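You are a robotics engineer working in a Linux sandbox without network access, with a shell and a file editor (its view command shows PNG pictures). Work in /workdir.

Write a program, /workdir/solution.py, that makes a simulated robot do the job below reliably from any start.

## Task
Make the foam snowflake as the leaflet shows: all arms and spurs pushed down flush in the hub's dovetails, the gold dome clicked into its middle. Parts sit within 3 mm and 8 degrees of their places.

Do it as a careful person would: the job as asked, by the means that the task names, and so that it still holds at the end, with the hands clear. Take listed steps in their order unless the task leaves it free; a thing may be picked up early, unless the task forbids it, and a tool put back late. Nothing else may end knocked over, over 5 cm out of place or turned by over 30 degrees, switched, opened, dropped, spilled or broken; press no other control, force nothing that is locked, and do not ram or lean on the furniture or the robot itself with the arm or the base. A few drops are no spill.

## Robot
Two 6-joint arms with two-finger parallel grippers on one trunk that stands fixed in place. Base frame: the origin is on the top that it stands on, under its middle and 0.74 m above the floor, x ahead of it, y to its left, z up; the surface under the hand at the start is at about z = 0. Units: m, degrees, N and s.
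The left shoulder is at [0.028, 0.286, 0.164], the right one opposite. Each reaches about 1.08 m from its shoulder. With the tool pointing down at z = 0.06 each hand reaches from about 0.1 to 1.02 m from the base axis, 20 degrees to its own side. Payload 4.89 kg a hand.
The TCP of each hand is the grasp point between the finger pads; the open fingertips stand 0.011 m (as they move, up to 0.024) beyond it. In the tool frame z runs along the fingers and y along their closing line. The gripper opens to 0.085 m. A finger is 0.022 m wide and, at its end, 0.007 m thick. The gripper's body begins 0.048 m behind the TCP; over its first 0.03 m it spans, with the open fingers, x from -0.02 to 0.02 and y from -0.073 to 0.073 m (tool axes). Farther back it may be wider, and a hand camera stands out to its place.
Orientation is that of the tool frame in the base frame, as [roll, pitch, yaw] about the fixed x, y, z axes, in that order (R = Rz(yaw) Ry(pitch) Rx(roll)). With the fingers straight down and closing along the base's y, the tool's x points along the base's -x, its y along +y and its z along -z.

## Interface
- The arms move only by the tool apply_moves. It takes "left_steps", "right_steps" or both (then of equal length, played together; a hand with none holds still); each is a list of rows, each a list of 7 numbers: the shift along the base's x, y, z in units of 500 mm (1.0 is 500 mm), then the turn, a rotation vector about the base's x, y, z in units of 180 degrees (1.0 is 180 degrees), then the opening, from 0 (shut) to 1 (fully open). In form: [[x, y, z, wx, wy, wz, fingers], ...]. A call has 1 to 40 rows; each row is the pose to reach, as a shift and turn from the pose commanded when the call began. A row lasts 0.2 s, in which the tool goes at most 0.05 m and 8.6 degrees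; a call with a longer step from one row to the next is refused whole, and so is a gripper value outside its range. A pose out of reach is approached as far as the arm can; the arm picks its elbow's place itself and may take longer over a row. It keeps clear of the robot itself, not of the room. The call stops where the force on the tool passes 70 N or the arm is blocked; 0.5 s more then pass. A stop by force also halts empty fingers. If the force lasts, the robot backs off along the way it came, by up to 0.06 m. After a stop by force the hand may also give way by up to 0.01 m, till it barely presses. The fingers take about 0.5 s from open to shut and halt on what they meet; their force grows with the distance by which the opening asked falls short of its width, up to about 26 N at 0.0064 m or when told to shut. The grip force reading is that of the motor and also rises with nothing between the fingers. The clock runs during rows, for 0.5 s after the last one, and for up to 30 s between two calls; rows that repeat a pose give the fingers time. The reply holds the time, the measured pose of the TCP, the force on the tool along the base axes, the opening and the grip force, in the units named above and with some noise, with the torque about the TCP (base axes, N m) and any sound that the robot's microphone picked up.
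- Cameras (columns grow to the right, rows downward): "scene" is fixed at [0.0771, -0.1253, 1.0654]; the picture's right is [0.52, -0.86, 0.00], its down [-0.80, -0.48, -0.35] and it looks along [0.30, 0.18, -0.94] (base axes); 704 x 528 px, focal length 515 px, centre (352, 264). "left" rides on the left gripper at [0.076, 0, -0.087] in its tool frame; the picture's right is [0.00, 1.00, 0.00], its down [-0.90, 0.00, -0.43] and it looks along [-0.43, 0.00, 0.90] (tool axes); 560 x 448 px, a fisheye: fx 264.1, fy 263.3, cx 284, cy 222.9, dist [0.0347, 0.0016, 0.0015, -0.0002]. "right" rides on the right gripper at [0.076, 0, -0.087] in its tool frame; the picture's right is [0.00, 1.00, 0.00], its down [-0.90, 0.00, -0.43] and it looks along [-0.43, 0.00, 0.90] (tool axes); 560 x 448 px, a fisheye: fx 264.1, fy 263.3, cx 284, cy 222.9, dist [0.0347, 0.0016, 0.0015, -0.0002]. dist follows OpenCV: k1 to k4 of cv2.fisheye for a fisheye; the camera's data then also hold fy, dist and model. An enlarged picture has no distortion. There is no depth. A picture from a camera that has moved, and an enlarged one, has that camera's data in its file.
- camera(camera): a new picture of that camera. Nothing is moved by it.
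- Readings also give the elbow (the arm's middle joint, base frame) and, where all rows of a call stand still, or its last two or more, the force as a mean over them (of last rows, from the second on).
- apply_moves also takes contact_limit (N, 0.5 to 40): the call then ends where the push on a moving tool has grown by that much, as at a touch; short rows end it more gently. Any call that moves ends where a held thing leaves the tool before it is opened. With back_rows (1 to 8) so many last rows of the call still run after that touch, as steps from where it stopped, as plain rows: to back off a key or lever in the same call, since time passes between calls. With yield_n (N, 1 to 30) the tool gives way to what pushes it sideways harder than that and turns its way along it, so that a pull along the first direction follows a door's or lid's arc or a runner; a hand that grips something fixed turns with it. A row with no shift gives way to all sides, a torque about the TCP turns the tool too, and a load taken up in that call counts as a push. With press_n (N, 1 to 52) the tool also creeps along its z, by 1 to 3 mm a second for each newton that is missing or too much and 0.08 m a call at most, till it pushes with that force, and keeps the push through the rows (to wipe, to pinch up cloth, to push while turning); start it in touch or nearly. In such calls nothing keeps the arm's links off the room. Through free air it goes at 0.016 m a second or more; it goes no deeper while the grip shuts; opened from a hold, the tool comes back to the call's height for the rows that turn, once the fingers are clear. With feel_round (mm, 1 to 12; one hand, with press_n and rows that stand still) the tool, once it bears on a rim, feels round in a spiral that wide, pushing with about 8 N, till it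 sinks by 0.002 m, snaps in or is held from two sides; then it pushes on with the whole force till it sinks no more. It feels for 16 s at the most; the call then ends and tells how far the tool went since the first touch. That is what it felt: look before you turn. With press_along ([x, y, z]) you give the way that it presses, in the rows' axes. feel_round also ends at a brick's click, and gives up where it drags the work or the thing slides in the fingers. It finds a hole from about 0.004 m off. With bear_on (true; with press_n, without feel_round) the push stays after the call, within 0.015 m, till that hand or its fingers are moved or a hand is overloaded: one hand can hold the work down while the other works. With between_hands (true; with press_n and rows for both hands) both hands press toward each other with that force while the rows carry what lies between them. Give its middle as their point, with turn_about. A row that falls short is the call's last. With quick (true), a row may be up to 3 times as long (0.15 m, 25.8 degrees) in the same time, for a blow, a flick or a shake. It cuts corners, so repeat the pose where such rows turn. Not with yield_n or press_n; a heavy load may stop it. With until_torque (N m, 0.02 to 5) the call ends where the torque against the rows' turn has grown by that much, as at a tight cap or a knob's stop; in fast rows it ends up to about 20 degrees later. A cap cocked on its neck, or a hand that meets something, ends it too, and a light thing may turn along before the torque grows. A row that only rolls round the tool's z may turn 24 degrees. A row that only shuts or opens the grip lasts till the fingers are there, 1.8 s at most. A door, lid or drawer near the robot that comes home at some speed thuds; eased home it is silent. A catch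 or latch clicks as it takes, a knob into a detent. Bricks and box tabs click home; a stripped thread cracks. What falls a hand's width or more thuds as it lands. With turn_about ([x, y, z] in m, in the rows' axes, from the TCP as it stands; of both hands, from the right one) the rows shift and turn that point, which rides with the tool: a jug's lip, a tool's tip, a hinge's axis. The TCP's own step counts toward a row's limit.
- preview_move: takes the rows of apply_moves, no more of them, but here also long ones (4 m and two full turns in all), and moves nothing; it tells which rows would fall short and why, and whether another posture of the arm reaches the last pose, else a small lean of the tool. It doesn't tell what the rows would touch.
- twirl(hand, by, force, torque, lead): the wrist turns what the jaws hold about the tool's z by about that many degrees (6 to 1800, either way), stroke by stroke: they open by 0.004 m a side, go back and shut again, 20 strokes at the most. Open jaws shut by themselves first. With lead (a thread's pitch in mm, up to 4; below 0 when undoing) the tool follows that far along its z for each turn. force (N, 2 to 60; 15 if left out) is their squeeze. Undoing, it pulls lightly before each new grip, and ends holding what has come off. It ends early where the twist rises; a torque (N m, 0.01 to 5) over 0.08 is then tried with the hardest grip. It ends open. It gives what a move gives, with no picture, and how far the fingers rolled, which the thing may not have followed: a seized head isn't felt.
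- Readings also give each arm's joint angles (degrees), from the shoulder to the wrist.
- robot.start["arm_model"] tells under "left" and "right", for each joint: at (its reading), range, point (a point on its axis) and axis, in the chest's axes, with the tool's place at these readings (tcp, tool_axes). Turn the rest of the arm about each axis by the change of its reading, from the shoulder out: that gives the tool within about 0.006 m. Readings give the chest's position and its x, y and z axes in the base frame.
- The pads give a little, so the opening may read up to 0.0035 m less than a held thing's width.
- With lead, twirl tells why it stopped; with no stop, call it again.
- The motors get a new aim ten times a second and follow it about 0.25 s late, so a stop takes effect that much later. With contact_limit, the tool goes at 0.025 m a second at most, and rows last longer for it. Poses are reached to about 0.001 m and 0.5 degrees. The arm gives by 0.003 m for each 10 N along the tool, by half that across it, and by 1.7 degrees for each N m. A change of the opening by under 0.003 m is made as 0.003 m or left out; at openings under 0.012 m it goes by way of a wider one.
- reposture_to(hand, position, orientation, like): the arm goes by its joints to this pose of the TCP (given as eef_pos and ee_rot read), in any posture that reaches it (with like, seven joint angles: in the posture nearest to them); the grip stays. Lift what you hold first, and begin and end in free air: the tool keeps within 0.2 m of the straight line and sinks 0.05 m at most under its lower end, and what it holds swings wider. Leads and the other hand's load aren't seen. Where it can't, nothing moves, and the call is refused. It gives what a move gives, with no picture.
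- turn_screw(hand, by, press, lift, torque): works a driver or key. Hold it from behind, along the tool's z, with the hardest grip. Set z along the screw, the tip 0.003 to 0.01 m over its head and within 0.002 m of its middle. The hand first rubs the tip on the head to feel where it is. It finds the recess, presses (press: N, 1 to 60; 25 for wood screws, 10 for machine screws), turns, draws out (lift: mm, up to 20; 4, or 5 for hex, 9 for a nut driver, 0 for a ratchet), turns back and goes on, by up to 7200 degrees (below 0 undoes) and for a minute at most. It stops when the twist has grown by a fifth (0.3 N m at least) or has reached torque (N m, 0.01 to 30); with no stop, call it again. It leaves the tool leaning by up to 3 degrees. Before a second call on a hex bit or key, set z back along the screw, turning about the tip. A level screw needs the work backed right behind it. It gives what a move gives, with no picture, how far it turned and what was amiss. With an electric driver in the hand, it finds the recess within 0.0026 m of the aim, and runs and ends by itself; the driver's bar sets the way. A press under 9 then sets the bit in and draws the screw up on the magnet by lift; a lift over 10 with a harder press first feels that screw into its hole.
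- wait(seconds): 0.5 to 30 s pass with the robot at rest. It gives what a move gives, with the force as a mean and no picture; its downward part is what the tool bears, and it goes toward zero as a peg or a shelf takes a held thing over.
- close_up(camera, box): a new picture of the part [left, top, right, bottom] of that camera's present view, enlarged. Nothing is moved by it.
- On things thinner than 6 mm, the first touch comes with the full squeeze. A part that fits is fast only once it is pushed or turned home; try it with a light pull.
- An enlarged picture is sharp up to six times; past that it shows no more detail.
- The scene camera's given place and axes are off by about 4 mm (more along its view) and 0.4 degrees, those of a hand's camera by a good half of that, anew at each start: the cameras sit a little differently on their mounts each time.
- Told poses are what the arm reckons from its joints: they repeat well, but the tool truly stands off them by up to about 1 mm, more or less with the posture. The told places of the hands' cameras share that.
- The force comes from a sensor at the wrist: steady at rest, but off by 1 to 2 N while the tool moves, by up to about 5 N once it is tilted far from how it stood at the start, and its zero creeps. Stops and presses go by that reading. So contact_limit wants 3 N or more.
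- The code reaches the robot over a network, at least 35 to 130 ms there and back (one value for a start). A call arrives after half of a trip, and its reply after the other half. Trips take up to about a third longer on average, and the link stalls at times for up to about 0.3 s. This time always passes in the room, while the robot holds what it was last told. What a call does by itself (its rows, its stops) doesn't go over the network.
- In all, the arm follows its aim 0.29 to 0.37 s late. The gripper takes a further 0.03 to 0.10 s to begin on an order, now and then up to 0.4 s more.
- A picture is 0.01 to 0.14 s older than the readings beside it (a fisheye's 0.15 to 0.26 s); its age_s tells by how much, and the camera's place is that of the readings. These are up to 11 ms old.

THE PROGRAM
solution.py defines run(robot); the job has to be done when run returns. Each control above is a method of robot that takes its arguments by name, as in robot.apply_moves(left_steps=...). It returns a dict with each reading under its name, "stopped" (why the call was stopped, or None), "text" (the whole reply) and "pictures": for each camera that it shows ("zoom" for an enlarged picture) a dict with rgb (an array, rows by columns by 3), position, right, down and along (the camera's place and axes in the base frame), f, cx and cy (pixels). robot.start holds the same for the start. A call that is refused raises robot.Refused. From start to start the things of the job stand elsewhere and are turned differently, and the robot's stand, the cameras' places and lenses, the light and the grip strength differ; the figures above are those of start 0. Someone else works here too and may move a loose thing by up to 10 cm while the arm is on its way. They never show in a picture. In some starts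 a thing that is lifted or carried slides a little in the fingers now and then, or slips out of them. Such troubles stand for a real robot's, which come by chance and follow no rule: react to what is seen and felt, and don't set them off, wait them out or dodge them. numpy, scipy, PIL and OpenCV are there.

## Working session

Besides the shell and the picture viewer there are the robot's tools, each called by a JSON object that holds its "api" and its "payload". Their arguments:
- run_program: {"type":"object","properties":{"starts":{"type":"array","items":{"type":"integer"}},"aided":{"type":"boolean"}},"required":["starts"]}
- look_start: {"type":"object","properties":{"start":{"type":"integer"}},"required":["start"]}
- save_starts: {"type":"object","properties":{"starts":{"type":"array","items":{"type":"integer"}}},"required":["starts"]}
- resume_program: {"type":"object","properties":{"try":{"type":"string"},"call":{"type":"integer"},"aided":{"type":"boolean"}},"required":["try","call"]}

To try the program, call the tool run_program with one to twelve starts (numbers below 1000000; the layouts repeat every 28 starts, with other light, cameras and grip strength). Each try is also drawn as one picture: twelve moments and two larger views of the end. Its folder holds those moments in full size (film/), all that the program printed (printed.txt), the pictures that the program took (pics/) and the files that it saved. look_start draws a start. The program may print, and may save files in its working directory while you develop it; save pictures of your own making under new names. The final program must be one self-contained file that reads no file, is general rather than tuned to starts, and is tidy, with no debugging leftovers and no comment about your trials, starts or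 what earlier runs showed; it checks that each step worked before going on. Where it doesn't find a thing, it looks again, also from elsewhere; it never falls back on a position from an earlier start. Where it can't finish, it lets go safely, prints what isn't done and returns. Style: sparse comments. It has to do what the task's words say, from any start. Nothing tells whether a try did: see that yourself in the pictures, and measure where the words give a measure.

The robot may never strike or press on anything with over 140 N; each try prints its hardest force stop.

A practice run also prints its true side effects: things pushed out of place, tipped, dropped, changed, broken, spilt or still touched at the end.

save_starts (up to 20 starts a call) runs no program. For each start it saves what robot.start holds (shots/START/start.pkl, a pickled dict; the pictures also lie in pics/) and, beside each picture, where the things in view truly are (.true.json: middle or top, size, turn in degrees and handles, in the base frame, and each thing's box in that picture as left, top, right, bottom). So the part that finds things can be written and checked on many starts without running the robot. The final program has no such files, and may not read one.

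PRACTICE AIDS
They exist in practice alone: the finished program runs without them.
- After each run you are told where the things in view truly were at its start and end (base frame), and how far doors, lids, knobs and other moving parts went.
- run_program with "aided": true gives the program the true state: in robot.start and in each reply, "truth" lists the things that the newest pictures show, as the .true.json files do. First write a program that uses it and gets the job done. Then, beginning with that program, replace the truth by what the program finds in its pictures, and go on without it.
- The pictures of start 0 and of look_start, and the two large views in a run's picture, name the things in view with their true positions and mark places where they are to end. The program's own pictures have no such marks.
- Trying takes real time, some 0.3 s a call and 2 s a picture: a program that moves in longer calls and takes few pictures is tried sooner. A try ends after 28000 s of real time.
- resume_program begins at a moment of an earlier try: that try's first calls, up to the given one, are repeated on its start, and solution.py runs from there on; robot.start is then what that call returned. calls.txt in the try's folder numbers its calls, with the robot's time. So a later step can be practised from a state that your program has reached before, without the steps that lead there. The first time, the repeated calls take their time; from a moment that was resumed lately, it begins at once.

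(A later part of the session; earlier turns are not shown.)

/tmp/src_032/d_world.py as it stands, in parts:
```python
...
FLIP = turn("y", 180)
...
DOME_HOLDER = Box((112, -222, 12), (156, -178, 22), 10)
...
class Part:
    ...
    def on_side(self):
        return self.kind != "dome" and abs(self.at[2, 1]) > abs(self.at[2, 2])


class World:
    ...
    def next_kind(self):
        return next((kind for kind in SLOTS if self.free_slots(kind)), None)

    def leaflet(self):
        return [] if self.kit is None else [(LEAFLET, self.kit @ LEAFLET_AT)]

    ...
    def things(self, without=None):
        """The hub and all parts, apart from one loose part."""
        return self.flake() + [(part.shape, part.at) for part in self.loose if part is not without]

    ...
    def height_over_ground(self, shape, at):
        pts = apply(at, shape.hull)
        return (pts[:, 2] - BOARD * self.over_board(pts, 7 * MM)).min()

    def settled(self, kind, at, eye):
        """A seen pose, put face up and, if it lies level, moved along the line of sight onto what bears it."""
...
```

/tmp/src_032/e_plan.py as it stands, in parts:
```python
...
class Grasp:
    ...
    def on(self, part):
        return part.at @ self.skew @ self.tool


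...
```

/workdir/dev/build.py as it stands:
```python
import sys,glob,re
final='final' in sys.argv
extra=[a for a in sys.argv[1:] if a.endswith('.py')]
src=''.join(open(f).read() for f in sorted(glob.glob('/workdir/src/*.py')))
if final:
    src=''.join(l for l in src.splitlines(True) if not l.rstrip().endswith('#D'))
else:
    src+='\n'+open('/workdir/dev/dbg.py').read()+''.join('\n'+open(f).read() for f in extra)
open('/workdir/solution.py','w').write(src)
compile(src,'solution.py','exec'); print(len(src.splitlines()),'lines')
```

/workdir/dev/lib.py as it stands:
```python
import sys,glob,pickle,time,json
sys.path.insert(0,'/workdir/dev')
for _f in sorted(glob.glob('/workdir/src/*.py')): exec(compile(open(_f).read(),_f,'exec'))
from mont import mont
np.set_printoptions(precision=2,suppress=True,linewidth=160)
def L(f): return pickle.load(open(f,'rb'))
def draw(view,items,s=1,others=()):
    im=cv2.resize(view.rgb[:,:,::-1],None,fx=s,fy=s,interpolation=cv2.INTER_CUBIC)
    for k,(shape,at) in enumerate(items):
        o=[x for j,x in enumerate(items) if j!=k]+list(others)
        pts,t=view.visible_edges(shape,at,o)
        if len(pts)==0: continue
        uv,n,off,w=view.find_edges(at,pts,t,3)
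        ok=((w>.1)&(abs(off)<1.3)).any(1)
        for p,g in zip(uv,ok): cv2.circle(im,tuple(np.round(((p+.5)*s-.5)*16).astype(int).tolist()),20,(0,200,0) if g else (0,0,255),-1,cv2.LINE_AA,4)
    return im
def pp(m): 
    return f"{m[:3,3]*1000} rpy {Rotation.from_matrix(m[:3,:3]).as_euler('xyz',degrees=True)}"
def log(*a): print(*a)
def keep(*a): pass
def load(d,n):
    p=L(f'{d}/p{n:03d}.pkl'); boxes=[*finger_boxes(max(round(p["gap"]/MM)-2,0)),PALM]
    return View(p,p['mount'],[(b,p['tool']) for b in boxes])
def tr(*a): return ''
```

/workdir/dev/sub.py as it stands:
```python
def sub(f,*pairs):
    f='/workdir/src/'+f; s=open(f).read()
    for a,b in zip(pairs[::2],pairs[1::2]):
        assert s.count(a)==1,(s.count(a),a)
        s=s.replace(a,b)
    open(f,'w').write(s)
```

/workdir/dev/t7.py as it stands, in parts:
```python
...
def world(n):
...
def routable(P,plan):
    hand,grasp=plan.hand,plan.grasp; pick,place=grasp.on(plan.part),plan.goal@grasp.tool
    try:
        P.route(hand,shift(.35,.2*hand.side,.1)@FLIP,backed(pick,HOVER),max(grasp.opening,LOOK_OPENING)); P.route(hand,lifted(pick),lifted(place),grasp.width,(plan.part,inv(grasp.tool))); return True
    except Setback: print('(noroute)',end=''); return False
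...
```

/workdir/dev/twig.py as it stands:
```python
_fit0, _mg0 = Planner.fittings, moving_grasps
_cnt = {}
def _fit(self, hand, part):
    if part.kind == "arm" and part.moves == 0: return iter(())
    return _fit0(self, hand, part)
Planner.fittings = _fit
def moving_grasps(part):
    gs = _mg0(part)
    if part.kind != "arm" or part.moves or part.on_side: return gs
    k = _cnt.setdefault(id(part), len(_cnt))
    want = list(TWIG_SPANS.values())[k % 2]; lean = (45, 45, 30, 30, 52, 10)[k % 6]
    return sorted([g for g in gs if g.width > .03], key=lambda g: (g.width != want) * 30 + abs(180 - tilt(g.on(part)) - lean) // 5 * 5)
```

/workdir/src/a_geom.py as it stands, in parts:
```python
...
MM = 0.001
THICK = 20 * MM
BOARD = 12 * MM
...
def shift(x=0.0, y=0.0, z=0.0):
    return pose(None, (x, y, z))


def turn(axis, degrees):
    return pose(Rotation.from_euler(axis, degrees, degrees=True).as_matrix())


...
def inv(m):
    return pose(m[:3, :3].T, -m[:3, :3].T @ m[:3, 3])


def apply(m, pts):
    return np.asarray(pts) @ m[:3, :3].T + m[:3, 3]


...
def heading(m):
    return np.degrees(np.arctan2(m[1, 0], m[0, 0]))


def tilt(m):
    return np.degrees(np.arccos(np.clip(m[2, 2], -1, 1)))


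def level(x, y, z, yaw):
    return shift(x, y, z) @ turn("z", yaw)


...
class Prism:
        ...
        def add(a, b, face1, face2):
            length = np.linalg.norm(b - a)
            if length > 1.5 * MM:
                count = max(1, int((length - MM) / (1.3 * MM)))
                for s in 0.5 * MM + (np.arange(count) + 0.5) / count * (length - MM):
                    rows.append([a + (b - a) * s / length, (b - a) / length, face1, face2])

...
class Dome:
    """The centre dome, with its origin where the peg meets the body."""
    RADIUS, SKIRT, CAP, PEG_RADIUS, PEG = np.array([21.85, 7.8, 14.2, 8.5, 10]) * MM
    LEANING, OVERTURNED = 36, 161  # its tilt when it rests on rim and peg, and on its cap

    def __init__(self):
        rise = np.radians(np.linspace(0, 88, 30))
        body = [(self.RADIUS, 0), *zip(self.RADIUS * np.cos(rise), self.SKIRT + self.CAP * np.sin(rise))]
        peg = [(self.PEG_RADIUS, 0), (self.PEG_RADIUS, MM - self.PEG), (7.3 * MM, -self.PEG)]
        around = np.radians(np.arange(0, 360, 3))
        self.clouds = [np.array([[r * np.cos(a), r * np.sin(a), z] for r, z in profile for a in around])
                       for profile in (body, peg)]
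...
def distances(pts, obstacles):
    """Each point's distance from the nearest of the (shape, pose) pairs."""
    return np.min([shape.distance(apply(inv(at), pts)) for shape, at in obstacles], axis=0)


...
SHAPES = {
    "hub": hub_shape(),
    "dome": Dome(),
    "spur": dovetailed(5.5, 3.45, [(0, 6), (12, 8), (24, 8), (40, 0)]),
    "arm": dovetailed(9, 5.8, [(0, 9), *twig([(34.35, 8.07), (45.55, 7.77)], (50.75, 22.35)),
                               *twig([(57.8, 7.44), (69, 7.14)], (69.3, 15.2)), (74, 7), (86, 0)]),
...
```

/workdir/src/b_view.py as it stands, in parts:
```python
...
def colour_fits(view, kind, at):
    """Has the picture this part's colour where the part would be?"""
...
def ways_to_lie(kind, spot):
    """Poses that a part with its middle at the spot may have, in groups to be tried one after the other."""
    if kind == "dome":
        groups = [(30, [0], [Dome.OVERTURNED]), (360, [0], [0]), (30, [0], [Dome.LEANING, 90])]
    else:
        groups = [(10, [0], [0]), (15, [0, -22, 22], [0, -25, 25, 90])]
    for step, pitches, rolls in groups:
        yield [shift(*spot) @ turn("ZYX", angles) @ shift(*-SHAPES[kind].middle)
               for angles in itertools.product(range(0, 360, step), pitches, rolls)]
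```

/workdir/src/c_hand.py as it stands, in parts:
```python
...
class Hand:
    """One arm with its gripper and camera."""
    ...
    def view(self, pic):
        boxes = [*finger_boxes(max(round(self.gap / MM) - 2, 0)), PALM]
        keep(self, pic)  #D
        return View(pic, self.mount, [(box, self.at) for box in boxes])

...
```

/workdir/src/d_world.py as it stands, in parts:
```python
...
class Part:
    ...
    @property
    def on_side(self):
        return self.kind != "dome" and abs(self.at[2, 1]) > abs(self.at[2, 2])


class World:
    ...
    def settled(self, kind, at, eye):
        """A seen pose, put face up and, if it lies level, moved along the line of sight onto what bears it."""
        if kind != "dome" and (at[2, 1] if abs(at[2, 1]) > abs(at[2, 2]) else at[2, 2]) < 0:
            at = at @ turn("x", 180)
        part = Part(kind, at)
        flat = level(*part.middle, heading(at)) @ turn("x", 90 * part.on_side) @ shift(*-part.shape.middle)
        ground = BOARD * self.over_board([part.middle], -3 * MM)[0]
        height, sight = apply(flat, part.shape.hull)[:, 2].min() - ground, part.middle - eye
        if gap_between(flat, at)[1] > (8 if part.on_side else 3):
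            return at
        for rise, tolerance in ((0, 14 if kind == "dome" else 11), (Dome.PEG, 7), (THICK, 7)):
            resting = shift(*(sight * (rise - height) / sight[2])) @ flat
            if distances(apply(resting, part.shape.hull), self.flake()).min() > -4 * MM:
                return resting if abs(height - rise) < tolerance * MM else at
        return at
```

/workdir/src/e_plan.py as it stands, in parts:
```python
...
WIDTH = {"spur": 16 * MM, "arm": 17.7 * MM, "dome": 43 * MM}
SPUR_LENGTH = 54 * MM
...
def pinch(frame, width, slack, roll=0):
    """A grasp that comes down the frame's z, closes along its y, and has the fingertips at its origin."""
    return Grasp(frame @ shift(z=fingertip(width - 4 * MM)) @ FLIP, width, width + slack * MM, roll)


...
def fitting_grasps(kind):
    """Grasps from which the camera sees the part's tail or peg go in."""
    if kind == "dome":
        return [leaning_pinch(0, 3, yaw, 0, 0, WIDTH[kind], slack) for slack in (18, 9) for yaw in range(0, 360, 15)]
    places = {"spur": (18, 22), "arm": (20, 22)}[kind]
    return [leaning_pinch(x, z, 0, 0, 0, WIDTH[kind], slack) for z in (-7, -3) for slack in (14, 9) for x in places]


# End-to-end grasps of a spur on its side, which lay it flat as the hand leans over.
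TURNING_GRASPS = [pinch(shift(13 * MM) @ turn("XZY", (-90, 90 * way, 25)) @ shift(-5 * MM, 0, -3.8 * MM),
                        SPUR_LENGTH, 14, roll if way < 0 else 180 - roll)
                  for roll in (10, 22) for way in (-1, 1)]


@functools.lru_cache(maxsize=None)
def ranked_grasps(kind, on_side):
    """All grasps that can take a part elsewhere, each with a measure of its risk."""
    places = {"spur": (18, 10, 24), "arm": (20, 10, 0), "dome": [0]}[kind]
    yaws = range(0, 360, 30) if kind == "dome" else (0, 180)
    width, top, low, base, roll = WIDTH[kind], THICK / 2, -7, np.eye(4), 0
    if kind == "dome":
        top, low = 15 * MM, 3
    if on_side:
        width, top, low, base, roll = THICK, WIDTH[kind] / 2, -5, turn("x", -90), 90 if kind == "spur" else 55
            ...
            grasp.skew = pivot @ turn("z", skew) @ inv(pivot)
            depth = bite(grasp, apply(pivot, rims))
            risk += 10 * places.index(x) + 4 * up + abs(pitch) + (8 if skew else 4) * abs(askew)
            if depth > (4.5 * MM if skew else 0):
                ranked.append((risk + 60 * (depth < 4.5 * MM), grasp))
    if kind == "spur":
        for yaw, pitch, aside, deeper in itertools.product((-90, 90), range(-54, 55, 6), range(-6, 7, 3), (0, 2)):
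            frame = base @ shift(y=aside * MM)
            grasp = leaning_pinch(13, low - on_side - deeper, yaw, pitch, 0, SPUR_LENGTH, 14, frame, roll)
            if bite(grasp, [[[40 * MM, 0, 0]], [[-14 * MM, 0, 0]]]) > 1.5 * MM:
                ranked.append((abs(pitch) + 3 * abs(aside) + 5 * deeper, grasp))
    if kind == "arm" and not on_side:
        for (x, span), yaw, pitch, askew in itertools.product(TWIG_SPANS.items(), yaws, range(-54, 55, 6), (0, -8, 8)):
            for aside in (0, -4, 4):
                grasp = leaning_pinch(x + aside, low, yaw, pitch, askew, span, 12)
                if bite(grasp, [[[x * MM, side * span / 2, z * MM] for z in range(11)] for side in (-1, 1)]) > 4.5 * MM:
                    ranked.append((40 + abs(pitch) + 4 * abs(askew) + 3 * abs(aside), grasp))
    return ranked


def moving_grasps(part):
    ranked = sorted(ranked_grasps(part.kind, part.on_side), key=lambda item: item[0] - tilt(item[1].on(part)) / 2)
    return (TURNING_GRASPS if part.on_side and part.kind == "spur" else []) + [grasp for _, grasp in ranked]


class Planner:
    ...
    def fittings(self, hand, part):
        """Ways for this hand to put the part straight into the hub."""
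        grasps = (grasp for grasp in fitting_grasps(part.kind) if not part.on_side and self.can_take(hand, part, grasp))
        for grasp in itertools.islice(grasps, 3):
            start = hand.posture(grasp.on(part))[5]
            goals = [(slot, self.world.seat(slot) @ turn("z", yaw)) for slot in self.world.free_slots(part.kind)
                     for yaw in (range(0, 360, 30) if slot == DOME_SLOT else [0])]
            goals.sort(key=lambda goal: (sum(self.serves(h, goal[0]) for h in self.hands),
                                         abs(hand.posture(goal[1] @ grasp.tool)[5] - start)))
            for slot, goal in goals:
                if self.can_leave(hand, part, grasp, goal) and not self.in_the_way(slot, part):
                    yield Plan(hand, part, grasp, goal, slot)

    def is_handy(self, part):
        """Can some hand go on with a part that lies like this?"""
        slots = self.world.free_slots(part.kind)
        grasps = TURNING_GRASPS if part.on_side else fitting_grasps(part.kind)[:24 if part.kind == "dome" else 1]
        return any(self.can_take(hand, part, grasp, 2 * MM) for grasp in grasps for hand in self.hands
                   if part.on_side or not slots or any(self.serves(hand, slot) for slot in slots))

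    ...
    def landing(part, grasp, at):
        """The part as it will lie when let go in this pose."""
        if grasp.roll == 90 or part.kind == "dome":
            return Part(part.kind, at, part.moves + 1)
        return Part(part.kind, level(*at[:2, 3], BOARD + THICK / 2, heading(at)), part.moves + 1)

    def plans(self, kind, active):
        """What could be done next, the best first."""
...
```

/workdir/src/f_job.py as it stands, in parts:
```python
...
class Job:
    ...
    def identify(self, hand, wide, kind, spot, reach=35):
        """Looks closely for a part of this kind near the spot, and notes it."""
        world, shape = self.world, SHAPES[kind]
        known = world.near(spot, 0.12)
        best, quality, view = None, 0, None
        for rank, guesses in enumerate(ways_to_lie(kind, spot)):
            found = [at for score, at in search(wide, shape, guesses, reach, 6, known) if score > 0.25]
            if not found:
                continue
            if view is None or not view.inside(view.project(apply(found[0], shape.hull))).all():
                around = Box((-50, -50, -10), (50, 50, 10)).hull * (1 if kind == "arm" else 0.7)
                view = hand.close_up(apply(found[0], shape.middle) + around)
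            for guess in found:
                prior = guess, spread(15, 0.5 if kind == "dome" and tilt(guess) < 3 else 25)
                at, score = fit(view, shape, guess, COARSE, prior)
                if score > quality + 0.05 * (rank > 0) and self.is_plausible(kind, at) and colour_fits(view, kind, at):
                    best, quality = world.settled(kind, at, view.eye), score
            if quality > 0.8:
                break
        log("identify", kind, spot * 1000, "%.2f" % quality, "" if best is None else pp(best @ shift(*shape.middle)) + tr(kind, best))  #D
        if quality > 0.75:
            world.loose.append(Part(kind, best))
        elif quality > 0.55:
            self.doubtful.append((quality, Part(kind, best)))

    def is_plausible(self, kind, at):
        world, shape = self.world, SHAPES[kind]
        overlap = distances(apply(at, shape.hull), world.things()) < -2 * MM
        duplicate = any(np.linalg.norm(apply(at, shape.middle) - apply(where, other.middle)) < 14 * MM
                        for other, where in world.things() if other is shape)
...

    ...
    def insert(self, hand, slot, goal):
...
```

View /tmp/m.png

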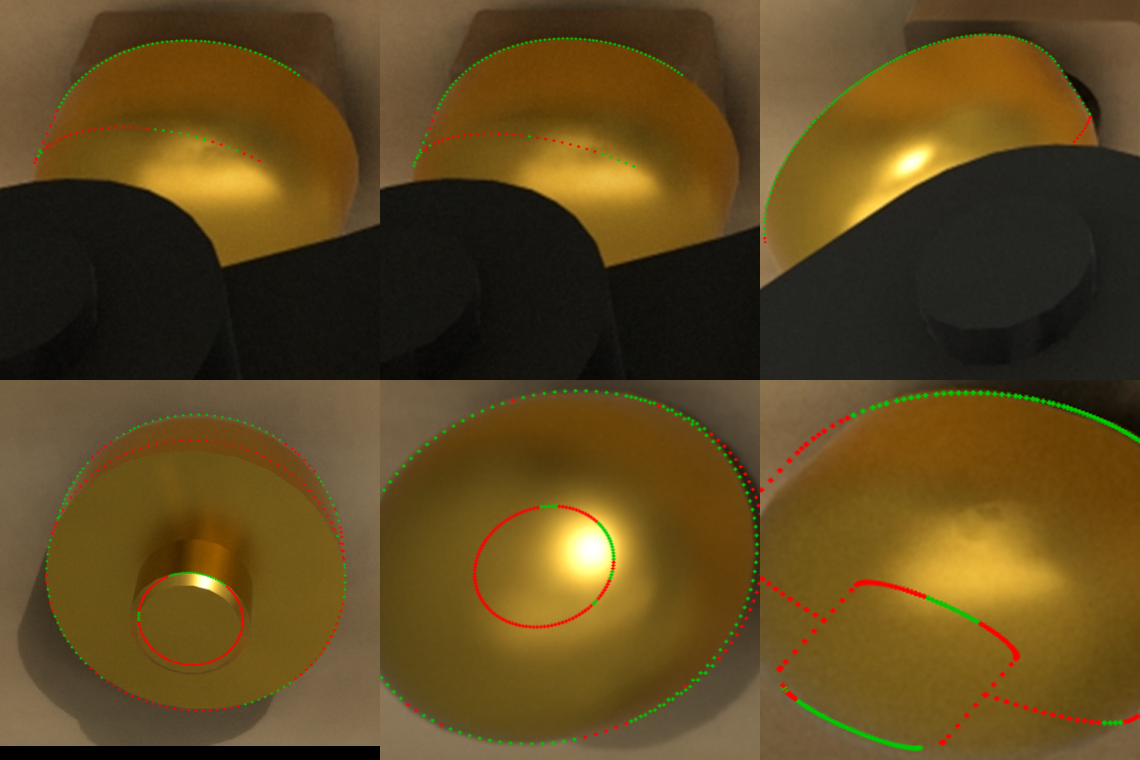

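```bash
cd /workdir; python - <<'E'
import sys; sys.path.insert(0,'dev')
from sub import sub
sub('a_geom.py','LEANING, OVERTURNED = 36, 161','LEANING, OVERTURNED = 35, 161')
sub('b_view.py','''    """Poses that a part with its middle at the spot may have, in groups to be tried one after the other."""
    if kind == "dome":
        groups = [(30, [0], [Dome.OVERTURNED]), (360, [0], [0]), (30, [0], [Dome.LEANING, 90])]
    else:
        groups = [(10, [0], [0]), (15, [0, -22, 22], [0, -25, 25, 90])]
    for step, pitches, rolls in groups:
        yield [shift(*spot) @ turn("ZYX", angles) @ shift(*-SHAPES[kind].middle)
               for angles in itertools.product(range(0, 360, step), pitches, rolls)]
''','''    """Groups of poses that a part with its middle at the spot may have; the less likely ones have a handicap."""
    if kind == "dome":
        groups = [(0, 360, [0], [0]), (0.03, 30, [0], [Dome.OVERTURNED]), (0.15, 30, [0], [Dome.LEANING, 90])]
    else:
        groups = [(0, 10, [0], [0]), (0.05, 15, [0, -22, 22], [0, -25, 25, 90])]
    for handicap, step, pitches, rolls in groups:
        yield handicap, [shift(*spot) @ turn("ZYX", angles) @ shift(*-SHAPES[kind].middle)
                         for angles in itertools.product(range(0, 360, step), pitches, rolls)]
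''')
sub('f_job.py','''        best, quality, view = None, 0, None
        for rank, guesses in enumerate(ways_to_lie(kind, spot)):''','''        best, quality, merit, view = None, 0, 0, None
        for handicap, guesses in ways_to_lie(kind, spot):''',
'''                if score > quality + 0.05 * (rank > 0) and self.is_plausible(kind, at) and colour_fits(view, kind, at):
                    best, quality = world.settled(kind, at, view.eye), score
            if quality > 0.8:
''','''                if score - handicap > merit and self.is_plausible(kind, at) and colour_fits(view, kind, at):
                    best, quality, merit = world.settled(kind, at, view.eye), score, score - handicap
            if quality > (0.9 if kind == "dome" else 0.8):
''')
sub('d_world.py','''    def on_side(self):
        return self.kind != "dome" and abs(self.at[2, 1]) > abs(self.at[2, 2])
''','''    def upset(self):
        """Does it lie on its side or, if it is the dome, on its cap?"""
        return tilt(self.at) > 100 if self.kind == "dome" else abs(self.at[2, 1]) > abs(self.at[2, 2])
''',
'''        if kind != "dome" and (at[2, 1] if''','''        if kind == "dome" and tilt(at) > 3:
            x, y, _ = at[:3, 2]
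            return level(*at[:3, 3], np.degrees(np.arctan2(x, -y))) @ turn("x", tilt(at))
        if kind != "dome" and (at[2, 1] if''',
'90 * part.on_side','90 * part.upset','(8 if part.on_side else 3)','(8 if part.upset else 3)')
sub('e_plan.py','''# End-to-end grasps of a spur on its side, which lay it flat as the hand leans over.
TURNING_GRASPS = [pinch(shift(13 * MM) @ turn("XZY", (-90, 90 * way, 25)) @ shift(-5 * MM, 0, -3.8 * MM),
                        SPUR_LENGTH, 14, roll if way < 0 else 180 - roll)
                  for roll in (10, 22) for way in (-1, 1)]
''','''# Grasps of an upset part that turn it as the hand leans over, so far that it falls the right way up.
TURNING_GRASPS = {
    "spur": [pinch(shift(13 * MM) @ turn("XZY", (-90, 90 * way, 25)) @ shift(-5 * MM, 0, -3.8 * MM),
                   SPUR_LENGTH, 14, roll if way < 0 else 180 - roll) for roll in (10, 22) for way in (-1, 1)],
    "dome": [pinch(shift(z=4 * MM) @ turn("XZ", (-angle, -90)) @ shift(z=-7 * MM), WIDTH["dome"], 16, roll)
             for angle, roll in ((104, 56), (108, 60), (104, 61))],
    "arm": [],
}
''',
'def ranked_grasps(kind, on_side):','def ranked_grasps(kind, upset):',
'''    if kind == "dome":
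        top, low = 15 * MM, 3
    if on_side:
''','''    if kind == "dome" and upset:
        top, low, base, roll = Dome.SKIRT, -3, shift(z=Dome.SKIRT) @ FLIP, Dome.OVERTURNED
    elif kind == "dome":
        top, low = 15 * MM, 3
    elif upset:
''','low - on_side - deeper','low - upset - deeper','if kind == "arm" and not on_side:','if kind == "arm" and not upset:',
'ranked_grasps(part.kind, part.on_side)','ranked_grasps(part.kind, part.upset)',
'(TURNING_GRASPS if part.on_side and part.kind == "spur" else [])','(TURNING_GRASPS[part.kind] if part.upset else [])',
'if not part.on_side and self.can_take','if not part.upset and self.can_take',
'''        grasps = TURNING_GRASPS if part.on_side else fitting_grasps(part.kind)[:24 if part.kind == "dome" else 1]
''','''        grasps = TURNING_GRASPS[part.kind] if part.upset else fitting_grasps(part.kind)[:24 if part.kind == "dome" else 1]
''','if part.on_side or not slots','if part.upset or not slots',
'''        if grasp.roll == 90 or part.kind == "dome":
            return Part(part.kind, at, part.moves + 1)
        return Part(part.kind, level(*at[:2, 3], BOARD + THICK / 2, heading(at)), part.moves + 1)
''','''        if part.kind == "dome" and 0 < grasp.roll < 90:
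            rim = shift(y=-Dome.RADIUS)
            at = at @ rim @ turn("x", Dome.LEANING - grasp.roll) @ inv(rim)
        elif part.kind != "dome" and grasp.roll != 90:
            at = level(*at[:2, 3], BOARD + THICK / 2, heading(at))
        return Part(part.kind, at, part.moves + 1)
''')
E
grep -n on_side src/*.py dev/*.py; cat dev/t21.py | head -60; grep -n "PLAN.*dome\|SETBACK" runs/037_start356/log.txt | head -20 | cut -c1-200; awk '$2>600 && $2<660' runs/037_start356/calls.txt | head; sed -n 1,3p runs/037_start356/calls.txt
```

```text
dev/final_024.py:745:    def on_side(self):
dev/final_024.py:804:        flat = level(*part.middle, heading(at)) @ turn("x", 90 * part.on_side) @ shift(*-part.shape.middle)
dev/final_024.py:807:        if gap_between(flat, at)[1] < (8 if part.on_side else 3) and abs(height) < (14 if kind == "dome" else 11) * MM:
dev/final_024.py:879:def ranked_grasps(kind, on_side):
dev/final_024.py:886:    if on_side:
dev/final_024.py:903:            grasp = leaning_pinch(13, low - on_side, yaw, pitch, 0, SPUR_LENGTH, 14, base @ shift(y=aside * MM), roll)
dev/final_024.py:910:    ranked = sorted(ranked_grasps(part.kind, part.on_side), key=lambda item: item[0] - tilt(item[1].on(part)) / 2)
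dev/final_024.py:911:    return (TURNING_GRASPS if part.on_side and part.kind == "spur" else []) + [grasp for _, grasp in ranked]
dev/final_024.py:955:        grasps = (grasp for grasp in fitting_grasps(part.kind) if not part.on_side and self.can_take(hand, part, grasp))
dev/final_024.py:969:        grasps = TURNING_GRASPS if part.on_side else fitting_grasps(part.kind)[:24 if part.kind == "dome" else 1]
dev/final_024.py:971:                   if part.on_side or not slots or any(self.serves(hand, slot) for slot in slots))
dev/final_032.py:745:    def on_side(self):
dev/final_032.py:806:        flat = level(*part.middle, heading(at)) @ turn("x", 90 * part.on_side) @ shift(*-part.shape.middle)
dev/final_032.py:809:        if gap_between(flat, at)[1] > (8 if part.on_side else 3):
dev/final_032.py:885:def ranked_grasps(kind, on_side):
dev/final_032.py:892:    if on_side:
dev/final_032.py:910:            grasp = leaning_pinch(13, low - on_side - deeper, yaw, pitch, 0, SPUR_LENGTH, 14, frame, roll)
dev/final_032.py:917:    ranked = sorted(ranked_grasps(part.kind, part.on_side), key=lambda item: item[0] - tilt(item[1].on(part)) / 2)
dev/final_032.py:918:    return (TURNING_GRASPS if part.on_side and part.kind == "spur" else []) + [grasp for _, grasp in ranked]
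dev/final_032.py:962:        grasps = (grasp for grasp in fitting_grasps(part.kind) if not part.on_side and self.can_take(hand, part, grasp))
dev/final_032.py:976:        grasps = TURNING_GRASPS if part.on_side else fitting_grasps(part.kind)[:24 if part.kind == "dome" else 1]
dev/final_032.py:978:                   if part.on_side or not slots or any(self.serves(hand, slot) for slot in slots))
dev/nearbase.py:13:            for part in sorted([p for p in self.world.loose if p.kind == "arm" and not p.on_side], key=lambda p: np.linalg.norm(p.middle - hand.base))[:3]:
dev/scramble.py:8:        if part not in W.loose or part.on_side: continue
dev/t15.py:15:    if p is None: bad+=1; print('STUCK',k,part.middle.round(3),round(yaw),part.on_side,'%.0fs'%(time.time()-t0))
dev/t15.py:16:    elif len(sys.argv)>3: print(k,part.middle.round(3),round(yaw),part.on_side,f'lean{180-tilt(p.grasp.on(p.part)):.0f} w{p.grasp.width*1000:.0f} sk{gap_between(np.eye(4),p.grasp.skew)[1]:.0f}')
dev/twig.py:9:    if part.kind != "arm" or part.moves or part.on_side: return gs
from t7 import *
Ws=[world(n) for n in range(28)]
POOL={k:[(W.hub[:3,3],p) for W in Ws for p in W.loose if p.kind==k] for k in SLOTS}
def synth(seed):
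    rng=np.random.default_rng(seed); B=Ws[rng.integers(28)]
    W=World(); W.hub=B.hub.copy(); W.kit=B.kit.copy()
    for k in ['dome']+['arm']*6+['spur']*6:
        while True:
            h,p=POOL[k][rng.integers(len(POOL[k]))]
            at=shift(*(W.hub[:3,3]-h))@p.at
            if k!='dome':
                at=shift(0,rng.uniform(-.02,.02))@at
                m=apply(at,p.shape.middle)
                if tilt(at)<1 and m[0]-W.hub[0,3]>-.1: at=shift(*m)@turn('z',rng.uniform(0,360))@shift(*-m)@at
                elif tilt(at)>60 or m[2]<.012:
                    at=shift(*m)@turn('z',rng.uniform(0,360))@shift(*-m)@at
                    if W.over_board(apply(at,p.shape.hull),-.002).any(): continue
            pts=apply(at,p.shape.hull); m=apply(at,p.shape.middle)
            if min(np.linalg.norm(m[:2]-[.06,.42*s]) for s in(-1,1))<.115: continue
            if distances(pts,W.things()+W.leaflet()).min()>.012 and (k=='dome' or distances(pts,[(DOME_HOLDER,W.kit)]).min()>.005): break
        W.loose.append(Part(k,at))
    return W
if __name__=='__main__':
  for n in range(int(sys.argv[1]),int(sys.argv[2])):
    W=synth(n); H=[Hand(None,s,{s+"_ee_rot":[180,0,180],s+"_eef_pos":[.4,0,.3]}) for s in('left','right')]; P=Planner(W,H); act=H[1]; out=[]; t0=time.time()
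    for i in range(40):
        k=W.next_kind()
        if k is None: break
        p=next(filter(lambda p:routable(P,p),P.plans(k,act)),None)
        if p is None: out.append(f'STUCK {k} '+str([(q.middle.round(3).tolist(),round(heading(q.at)),round(tilt(q.at))) for q in W.loose if q.kind==k])); break
        act=p.hand; W.loose.remove(p.part)
        if p.slot is None:
            W.loose.append(P.landing(p.part,p.grasp,p.goal)); out.append('>')
        else: W.seated.add(p.slot); out.append(act.name[0])
    else: out.append('LOOP')
    print(n,W.hub[:2,3],'%.1fs'%(time.time()-t0),''.join(out),flush=True)
141: 121 PLAN right dome [ 461.68 -220.68   30.  ] rpy [ 0.    0.   -0.01] slot None lean 8 roll 0 w 43 skew 0 [ 237.65 -328.83   23.  ] rpy [  0.     0.   -38.15]
719: 637 PLAN right dome [ 475.28 -261.5    34.6 ] rpy [   6.4    19.62 -154.76] slot 12 lean 21 roll 0 w 43 skew 0 
723: 644 PLAN right dome [ 475.96 -260.99   32.65] rpy [  13.24   23.12 -153.33] slot 12 lean 26 roll 0 w 43 skew 0 
776: 676 SETBACK the dome does not enter the hub
830: 716 PLAN left dome [405.2  188.57  30.65] rpy [-19.45  29.19  80.59] slot 12 lean 35 roll 0 w 43 skew 0 
837: 722 PLAN left dome [404.94 188.34  32.68] rpy [  0.34  27.87 141.92] slot 12 lean 28 roll 0 w 43 skew 0 
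844: 727 PLAN left dome [406.37 188.61  30.16] rpy [-9.65 37.04 54.97] slot 12 lean 38 roll 0 w 43 skew 0 
851: 733 PLAN left dome [405.51 187.88  34.09] rpy [ -22.66   15.57 -176.84] slot 12 lean 27 roll 0 w 43 skew 0 
905: 773 SETBACK the dome does not enter the hub
950: 798 SETBACK no dome is to be had
986: 806 PLAN left dome [401.34 187.51  32.96] rpy [ 19.49  30.89 -87.56] slot 12 lean 36 roll 0 w 43 skew 0 
1039: 840 SETBACK the dome does not enter the hub
1084: 870 SETBACK no dome is to be had
1127: 885 SETBACK no dome is to be had
1170: 900 SETBACK no dome is to be had
1213: 915 SETBACK no dome is to be had
1256: 931 SETBACK no dome is to be had
1300: 946 PLAN right dome [ 335.26 -250.65   30.  ] rpy [ 0.  0. -0.] slot 12 lean 0 roll 0 w 43 skew 0 
1309: 949 SETBACK the dome is not where it was
1352: 966 SETBACK no dome is to be had
461 601.7 s apply_moves
462 603.3 s apply_moves
463 604.5 s apply_moves
464 606.2 s apply_moves
465 606.3 s preview_move
466 609.0 s apply_moves
467 609.0 s close_up
468 609.9 s apply_moves
469 611.9 s apply_moves
470 613.5 s apply_moves
1 1.1 s wait
2 5.5 s apply_moves
3 5.6 s preview_move
```

```bash
cd /workdir; sed -i 's/on_side/upset/g' dev/nearbase.py dev/scramble.py dev/t15.py dev/twig.py; cat > dev/t30.py <<'E'
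from t7 import *
S=SHAPES['dome']
for n in range(int(sys.argv[1]),int(sys.argv[2])):
    rng=np.random.default_rng(n); W=world(n%28); W.loose=[]; W.seated=set(range(12))
    while True:
        at=level(*apply(W.kit,[rng.uniform(-.2,.14),rng.uniform(-.3,.3),0]),rng.uniform(0,360))@turn('x',161)
        at=shift(z=-W.height_over_ground(S,at))@at
        while distances(apply(at,S.hull),W.things()+[(DOME_HOLDER,W.kit)]).min()<-.0005: at=shift(z=.001)@at
        if distances(apply(at,S.hull),W.leaflet()).min()>.002: break
    W.loose=[Part('dome',at)]
    H=[Hand(None,s,{s+"_ee_rot":[180,0,180],s+"_eef_pos":[.4,0,.3]}) for s in('left','right')]; P=Planner(W,H); act=H[1]; out=[]; t0=time.time()
    for i in range(6):
        k=W.next_kind()
        if k is None: break
        p=next(filter(lambda p:routable(P,p),P.plans(k,act)),None)
        if p is None: out.append('STUCK'); break
        act=p.hand; W.loose.remove(p.part)
        out.append('%s%d/%d'%(act.name[0],p.grasp.roll,180-tilt(p.grasp.on(p.part))))
        if p.slot is None: W.loose.append(P.landing(p.part,p.grasp,p.goal))
        else: W.seated.add(p.slot)
    else: out.append('LOOP')
    print(n,apply(inv(W.kit),at[:3,3])*1000,'%.1fs'%(time.time()-t0),' '.join(out),flush=True)
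E
(timeout 500 python dev/t30.py 0 20 > /tmp/a.txt & timeout 500 python dev/t30.py 20 40 > /tmp/b.txt; wait); cat /tmp/a.txt /tmp/b.txt; awk '$2>630 && $2<638' runs/037_start356/calls.txt
```

```text
0 [  16.57 -138.13   53.56] 0.5s r56/56 r0/35
1 [-25.98 270.28  34.56] 1.4s l161/22 l60/52 l0/35
2 [-111.05 -120.91   34.56] 0.4s r60/52 r0/35
3 [-170.88 -157.91   22.56] 1.2s r161/10 r56/56 r0/34
4 [120.64   6.8   34.56] 0.8s l161/22 l56/56 l0/35
5 [ 73.7  184.76  34.56] 0.2s l56/56 l0/35
6 [-17.02 -94.04  54.56] 0.3s r60/52 r0/35
(noroute)(noroute)(noroute)7 [ 12.53 238.33  34.56] 7.9s l161/18 l161/18 l60/52 l0/35
8 [-88.83 292.37  34.56] 0.9s l56/56 l0/35
9 [  95.88 -127.91   34.56] 0.3s r60/52 r0/35
10 [ 125.04 -175.39   43.56] 1.0s r161/11 r56/56 r0/35
11 [-156.29   -0.43   34.35] 1.5s r161/19 l56/56 l0/35
12 [-114.72  268.05   34.56] 0.8s l56/56 l0/35
13 [ 94.03 213.18  34.56] 0.9s l60/52 l0/35
14 [ 82.53 -83.43  52.56] 0.3s r56/56 r0/35
(noroute)(noroute)(noroute)15 [ 35.53 189.49  34.56] 1.5s l161/18 l56/56 l0/35
16 [ -7.25 -41.55  54.56] 0.3s r56/56 r0/35
17 [  87.33 -203.42   34.56] 0.8s r161/18 r56/56 r0/35
18 [-64.24 130.45  34.56] 3.2s l161/19 l161/18 l56/56 l0/35
19 [-57.07 255.52  34.56] 3.7s l161/22 l56/56 l0/35
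20 [-104.77  -23.31   52.56] 0.5s r56/56 r0/35
21 [65.58 63.51 52.56] 0.9s l161/18 l56/56 l0/35
22 [ -75.44 -180.42   34.56] 0.9s r56/56 r0/35
23 [35.94 84.87 52.56] 0.8s l161/18 l56/56 l0/35
24 [-87.71 -56.89  54.56] 1.0s r161/18 r56/56 r0/34
25 [-145.35 -299.81   34.56] 0.3s r56/56 r0/35
26 [ -32.86 -159.36   34.56] 1.1s r161/19 r56/56 r0/34
27 [  37.23 -111.71   51.56] 1.1s r161/22 r56/56 r0/35
28 [ 89.62 230.94  34.56] 0.8s l60/52 l0/35
29 [-182.98    3.79   22.56] 0.7s l161/18 l56/56 l0/35
30 [-119.83  -42.54   53.56] 0.3s l56/56 r0/35
31 [ 107.08 -259.39   34.56] 0.3s r56/56 r0/35
32 [-145.52   43.34   34.56] 1.0s l161/22 l56/56 l0/35
33 [-49.16  41.09  53.56] 1.6s l161/18 l56/56 l0/35
34 [-198.63  223.31   22.56] 0.3s l56/56 l0/35
35 [-85.1  -24.9   50.56] 0.2s l56/56 r0/35
36 [-138.58  -61.06   46.56] 2.0s l161/11 r56/56 r0/34
(noroute)(noroute)(noroute)37 [39.41 97.   48.56] 1.6s l161/22 l56/56 l0/35
38 [ -34.84 -150.16   34.56] 0.3s r56/56 r0/35
39 [-29.42  23.6   54.56] 0.3s l56/56 l0/35
481 630.2 s apply_moves
482 631.4 s apply_moves
483 633.1 s apply_moves
484 633.1 s close_up
485 633.2 s preview_move
486 637.1 s apply_moves
487 637.1 s close_up
488 637.3 s camera
489 637.3 s close_up
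```

```bash
cd /workdir; python dev/build.py; grep -n "PLAN\|SETBACK\|DROP" runs/031_start138/log.txt | cut -c1-120 | tail -25; head -5 runs/031_start138/calls.txt; wc -l runs/031_start138/calls.txt
```

```text
1696 lines
236: 708 note DROP dome
239: 714 SETBACK the dome slipped out of the fingers
275: 721 PLAN right dome [ 437.86 -159.47   36.57] rpy [-107.21   77.7    40.64] slot None lean 58 roll 0 w 43 skew 0 [ 
284: 729 SETBACK the dome is not where it was
320: 742 PLAN right dome [ 440.65 -160.27   32.23] rpy [-117.6    83.51   31.47] slot None lean 57 roll 0 w 43 skew 0 [ 
329: 750 SETBACK the dome is not where it was
365: 763 PLAN right dome [ 440.4  -160.08   33.04] rpy [-129.97   84.88   18.5 ] slot None lean 57 roll 0 w 43 skew 0 [ 
374: 771 SETBACK the dome is not where it was
410: 784 PLAN right dome [ 441.71 -160.71   31.23] rpy [-158.84   87.44   -9.94] slot None lean 56 roll 0 w 43 skew 0 [ 
419: 792 SETBACK the dome is not where it was
455: 805 PLAN right dome [ 438.86 -159.9    35.19] rpy [-118.41   82.66   30.05] slot None lean 58 roll 0 w 43 skew 0 [ 
464: 813 SETBACK the dome is not where it was
512: 835 SETBACK the dome is not where it was
548: 844 PLAN right dome [ 439.73 -159.91   34.07] rpy [175.45  86.52 -36.29] slot None lean 57 roll 0 w 43 skew 0 [ 395
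560: 861 SETBACK no dome is to be had
596: 869 PLAN right dome [ 440.86 -160.37   32.33] rpy [-129.79   85.13   18.89] slot None lean 57 roll 0 w 43 skew 0 [ 
605: 876 SETBACK the dome is not where it was
641: 890 PLAN right dome [ 440.01 -160.43   33.27] rpy [-110.44   79.96   38.13] slot None lean 58 roll 0 w 43 skew 0 [ 
650: 897 SETBACK the dome is not where it was
686: 910 PLAN right dome [ 439.03 -159.57   35.98] rpy [-72.07  87.92  73.93] slot None lean 53 roll 0 w 43 skew 0 [ 395
695: 918 SETBACK the dome is not where it was
731: 931 PLAN right dome [ 440.91 -160.55   32.11] rpy [-127.59   85.26   20.91] slot None lean 57 roll 0 w 43 skew 0 [ 
740: 939 SETBACK the dome is not where it was
776: 952 PLAN right dome [ 439.89 -159.99   34.04] rpy [-164.06   86.41  -15.87] slot None lean 57 roll 0 w 43 skew 0 [ 
785: 960 SETBACK the dome is not where it was
1 1.1 s wait
2 5.4 s apply_moves
3 5.5 s preview_move
4 10.0 s apply_moves
5 10.1 s camera
853 runs/031_start138/calls.txt
```

{"api": "resume_program", "payload": {"try": "037_start356", "call": 484, "aided": true}}

```text
start 356: the program ran to its end; ended at 923 s after 236 calls; force stops 0; side effects: none; picture: runs/038_start356/film.png
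truly, at the start (base frame, m): snowflake arm middle [0.125, 0.008, 0.01], turned 42.0 degrees; snowflake spur middle [0.384, 0.119, 0.022], turned -134.0 degrees; snowflake arm middle [0.215, -0.339, 0.022], turned -17.0 degrees; snowflake spur middle [0.149, -0.244, 0.01], turned 55.0 degrees; snowflake arm middle [0.305, 0.366, 0.022], turned 98.0 degrees; snowflake spur middle [0.285, 0.109, 0.022], turned -16.0 degrees; snowflake arm middle [0.206, -0.132, 0.022], turned 52.0 degrees; snowflake spur middle [0.324, -0.221, 0.022], turned -142.0 degrees; snowflake arm middle [0.236, 0.205, 0.022], turned -57.0 degrees; snowflake spur middle [0.228, 0.039, 0.022], turned -94.0 degrees; snowflake arm middle [0.363, -0.349, 0.022], turned -33.0 degrees; snowflake spur middle [0.422, 0.029, 0.022], turned 116.0 degrees; centre dome middle [0.461, -0.22, 0.029], turned -90.0 degrees; snowflake leaflet middle [0.586, -0.02, 0.145], turned -90.0 degrees; snowflake kit board middle [0.429, -0.02, 0.012], turned -90.0 degrees; snowflake hub middle [0.327, -0.02, 0.022], turned -90.0 degrees
truly, at the end (base frame, m): snowflake arm middle [0.245, -0.067, 0.022], turned -150.0 degrees; snowflake spur middle [0.257, -0.02, 0.022], turned -180.0 degrees; snowflake arm middle [0.407, -0.066, 0.022], turned -29.0 degrees; snowflake spur middle [0.292, 0.04, 0.022], turned 120.0 degrees; snowflake arm middle [0.327, 0.072, 0.022], turned 90.0 degrees; snowflake spur middle [0.396, -0.021, 0.022], turned -1.0 degrees; snowflake arm middle [0.247, 0.026, 0.022], turned 150.0 degrees; snowflake spur middle [0.291, -0.081, 0.022], turned -121.0 degrees; snowflake arm middle [0.327, -0.112, 0.022], turned -89.0 degrees; snowflake spur middle [0.362, -0.081, 0.022], turned -60.0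 degrees; snowflake arm middle [0.407, 0.026, 0.022], turned 30.0 degrees; snowflake spur middle [0.362, 0.04, 0.022], turned 59.0 degrees; centre dome middle [0.327, -0.02, 0.038], turned 117.0 degrees
Looking again: the dome does not enter the hub.
The snowflake is complete.
```

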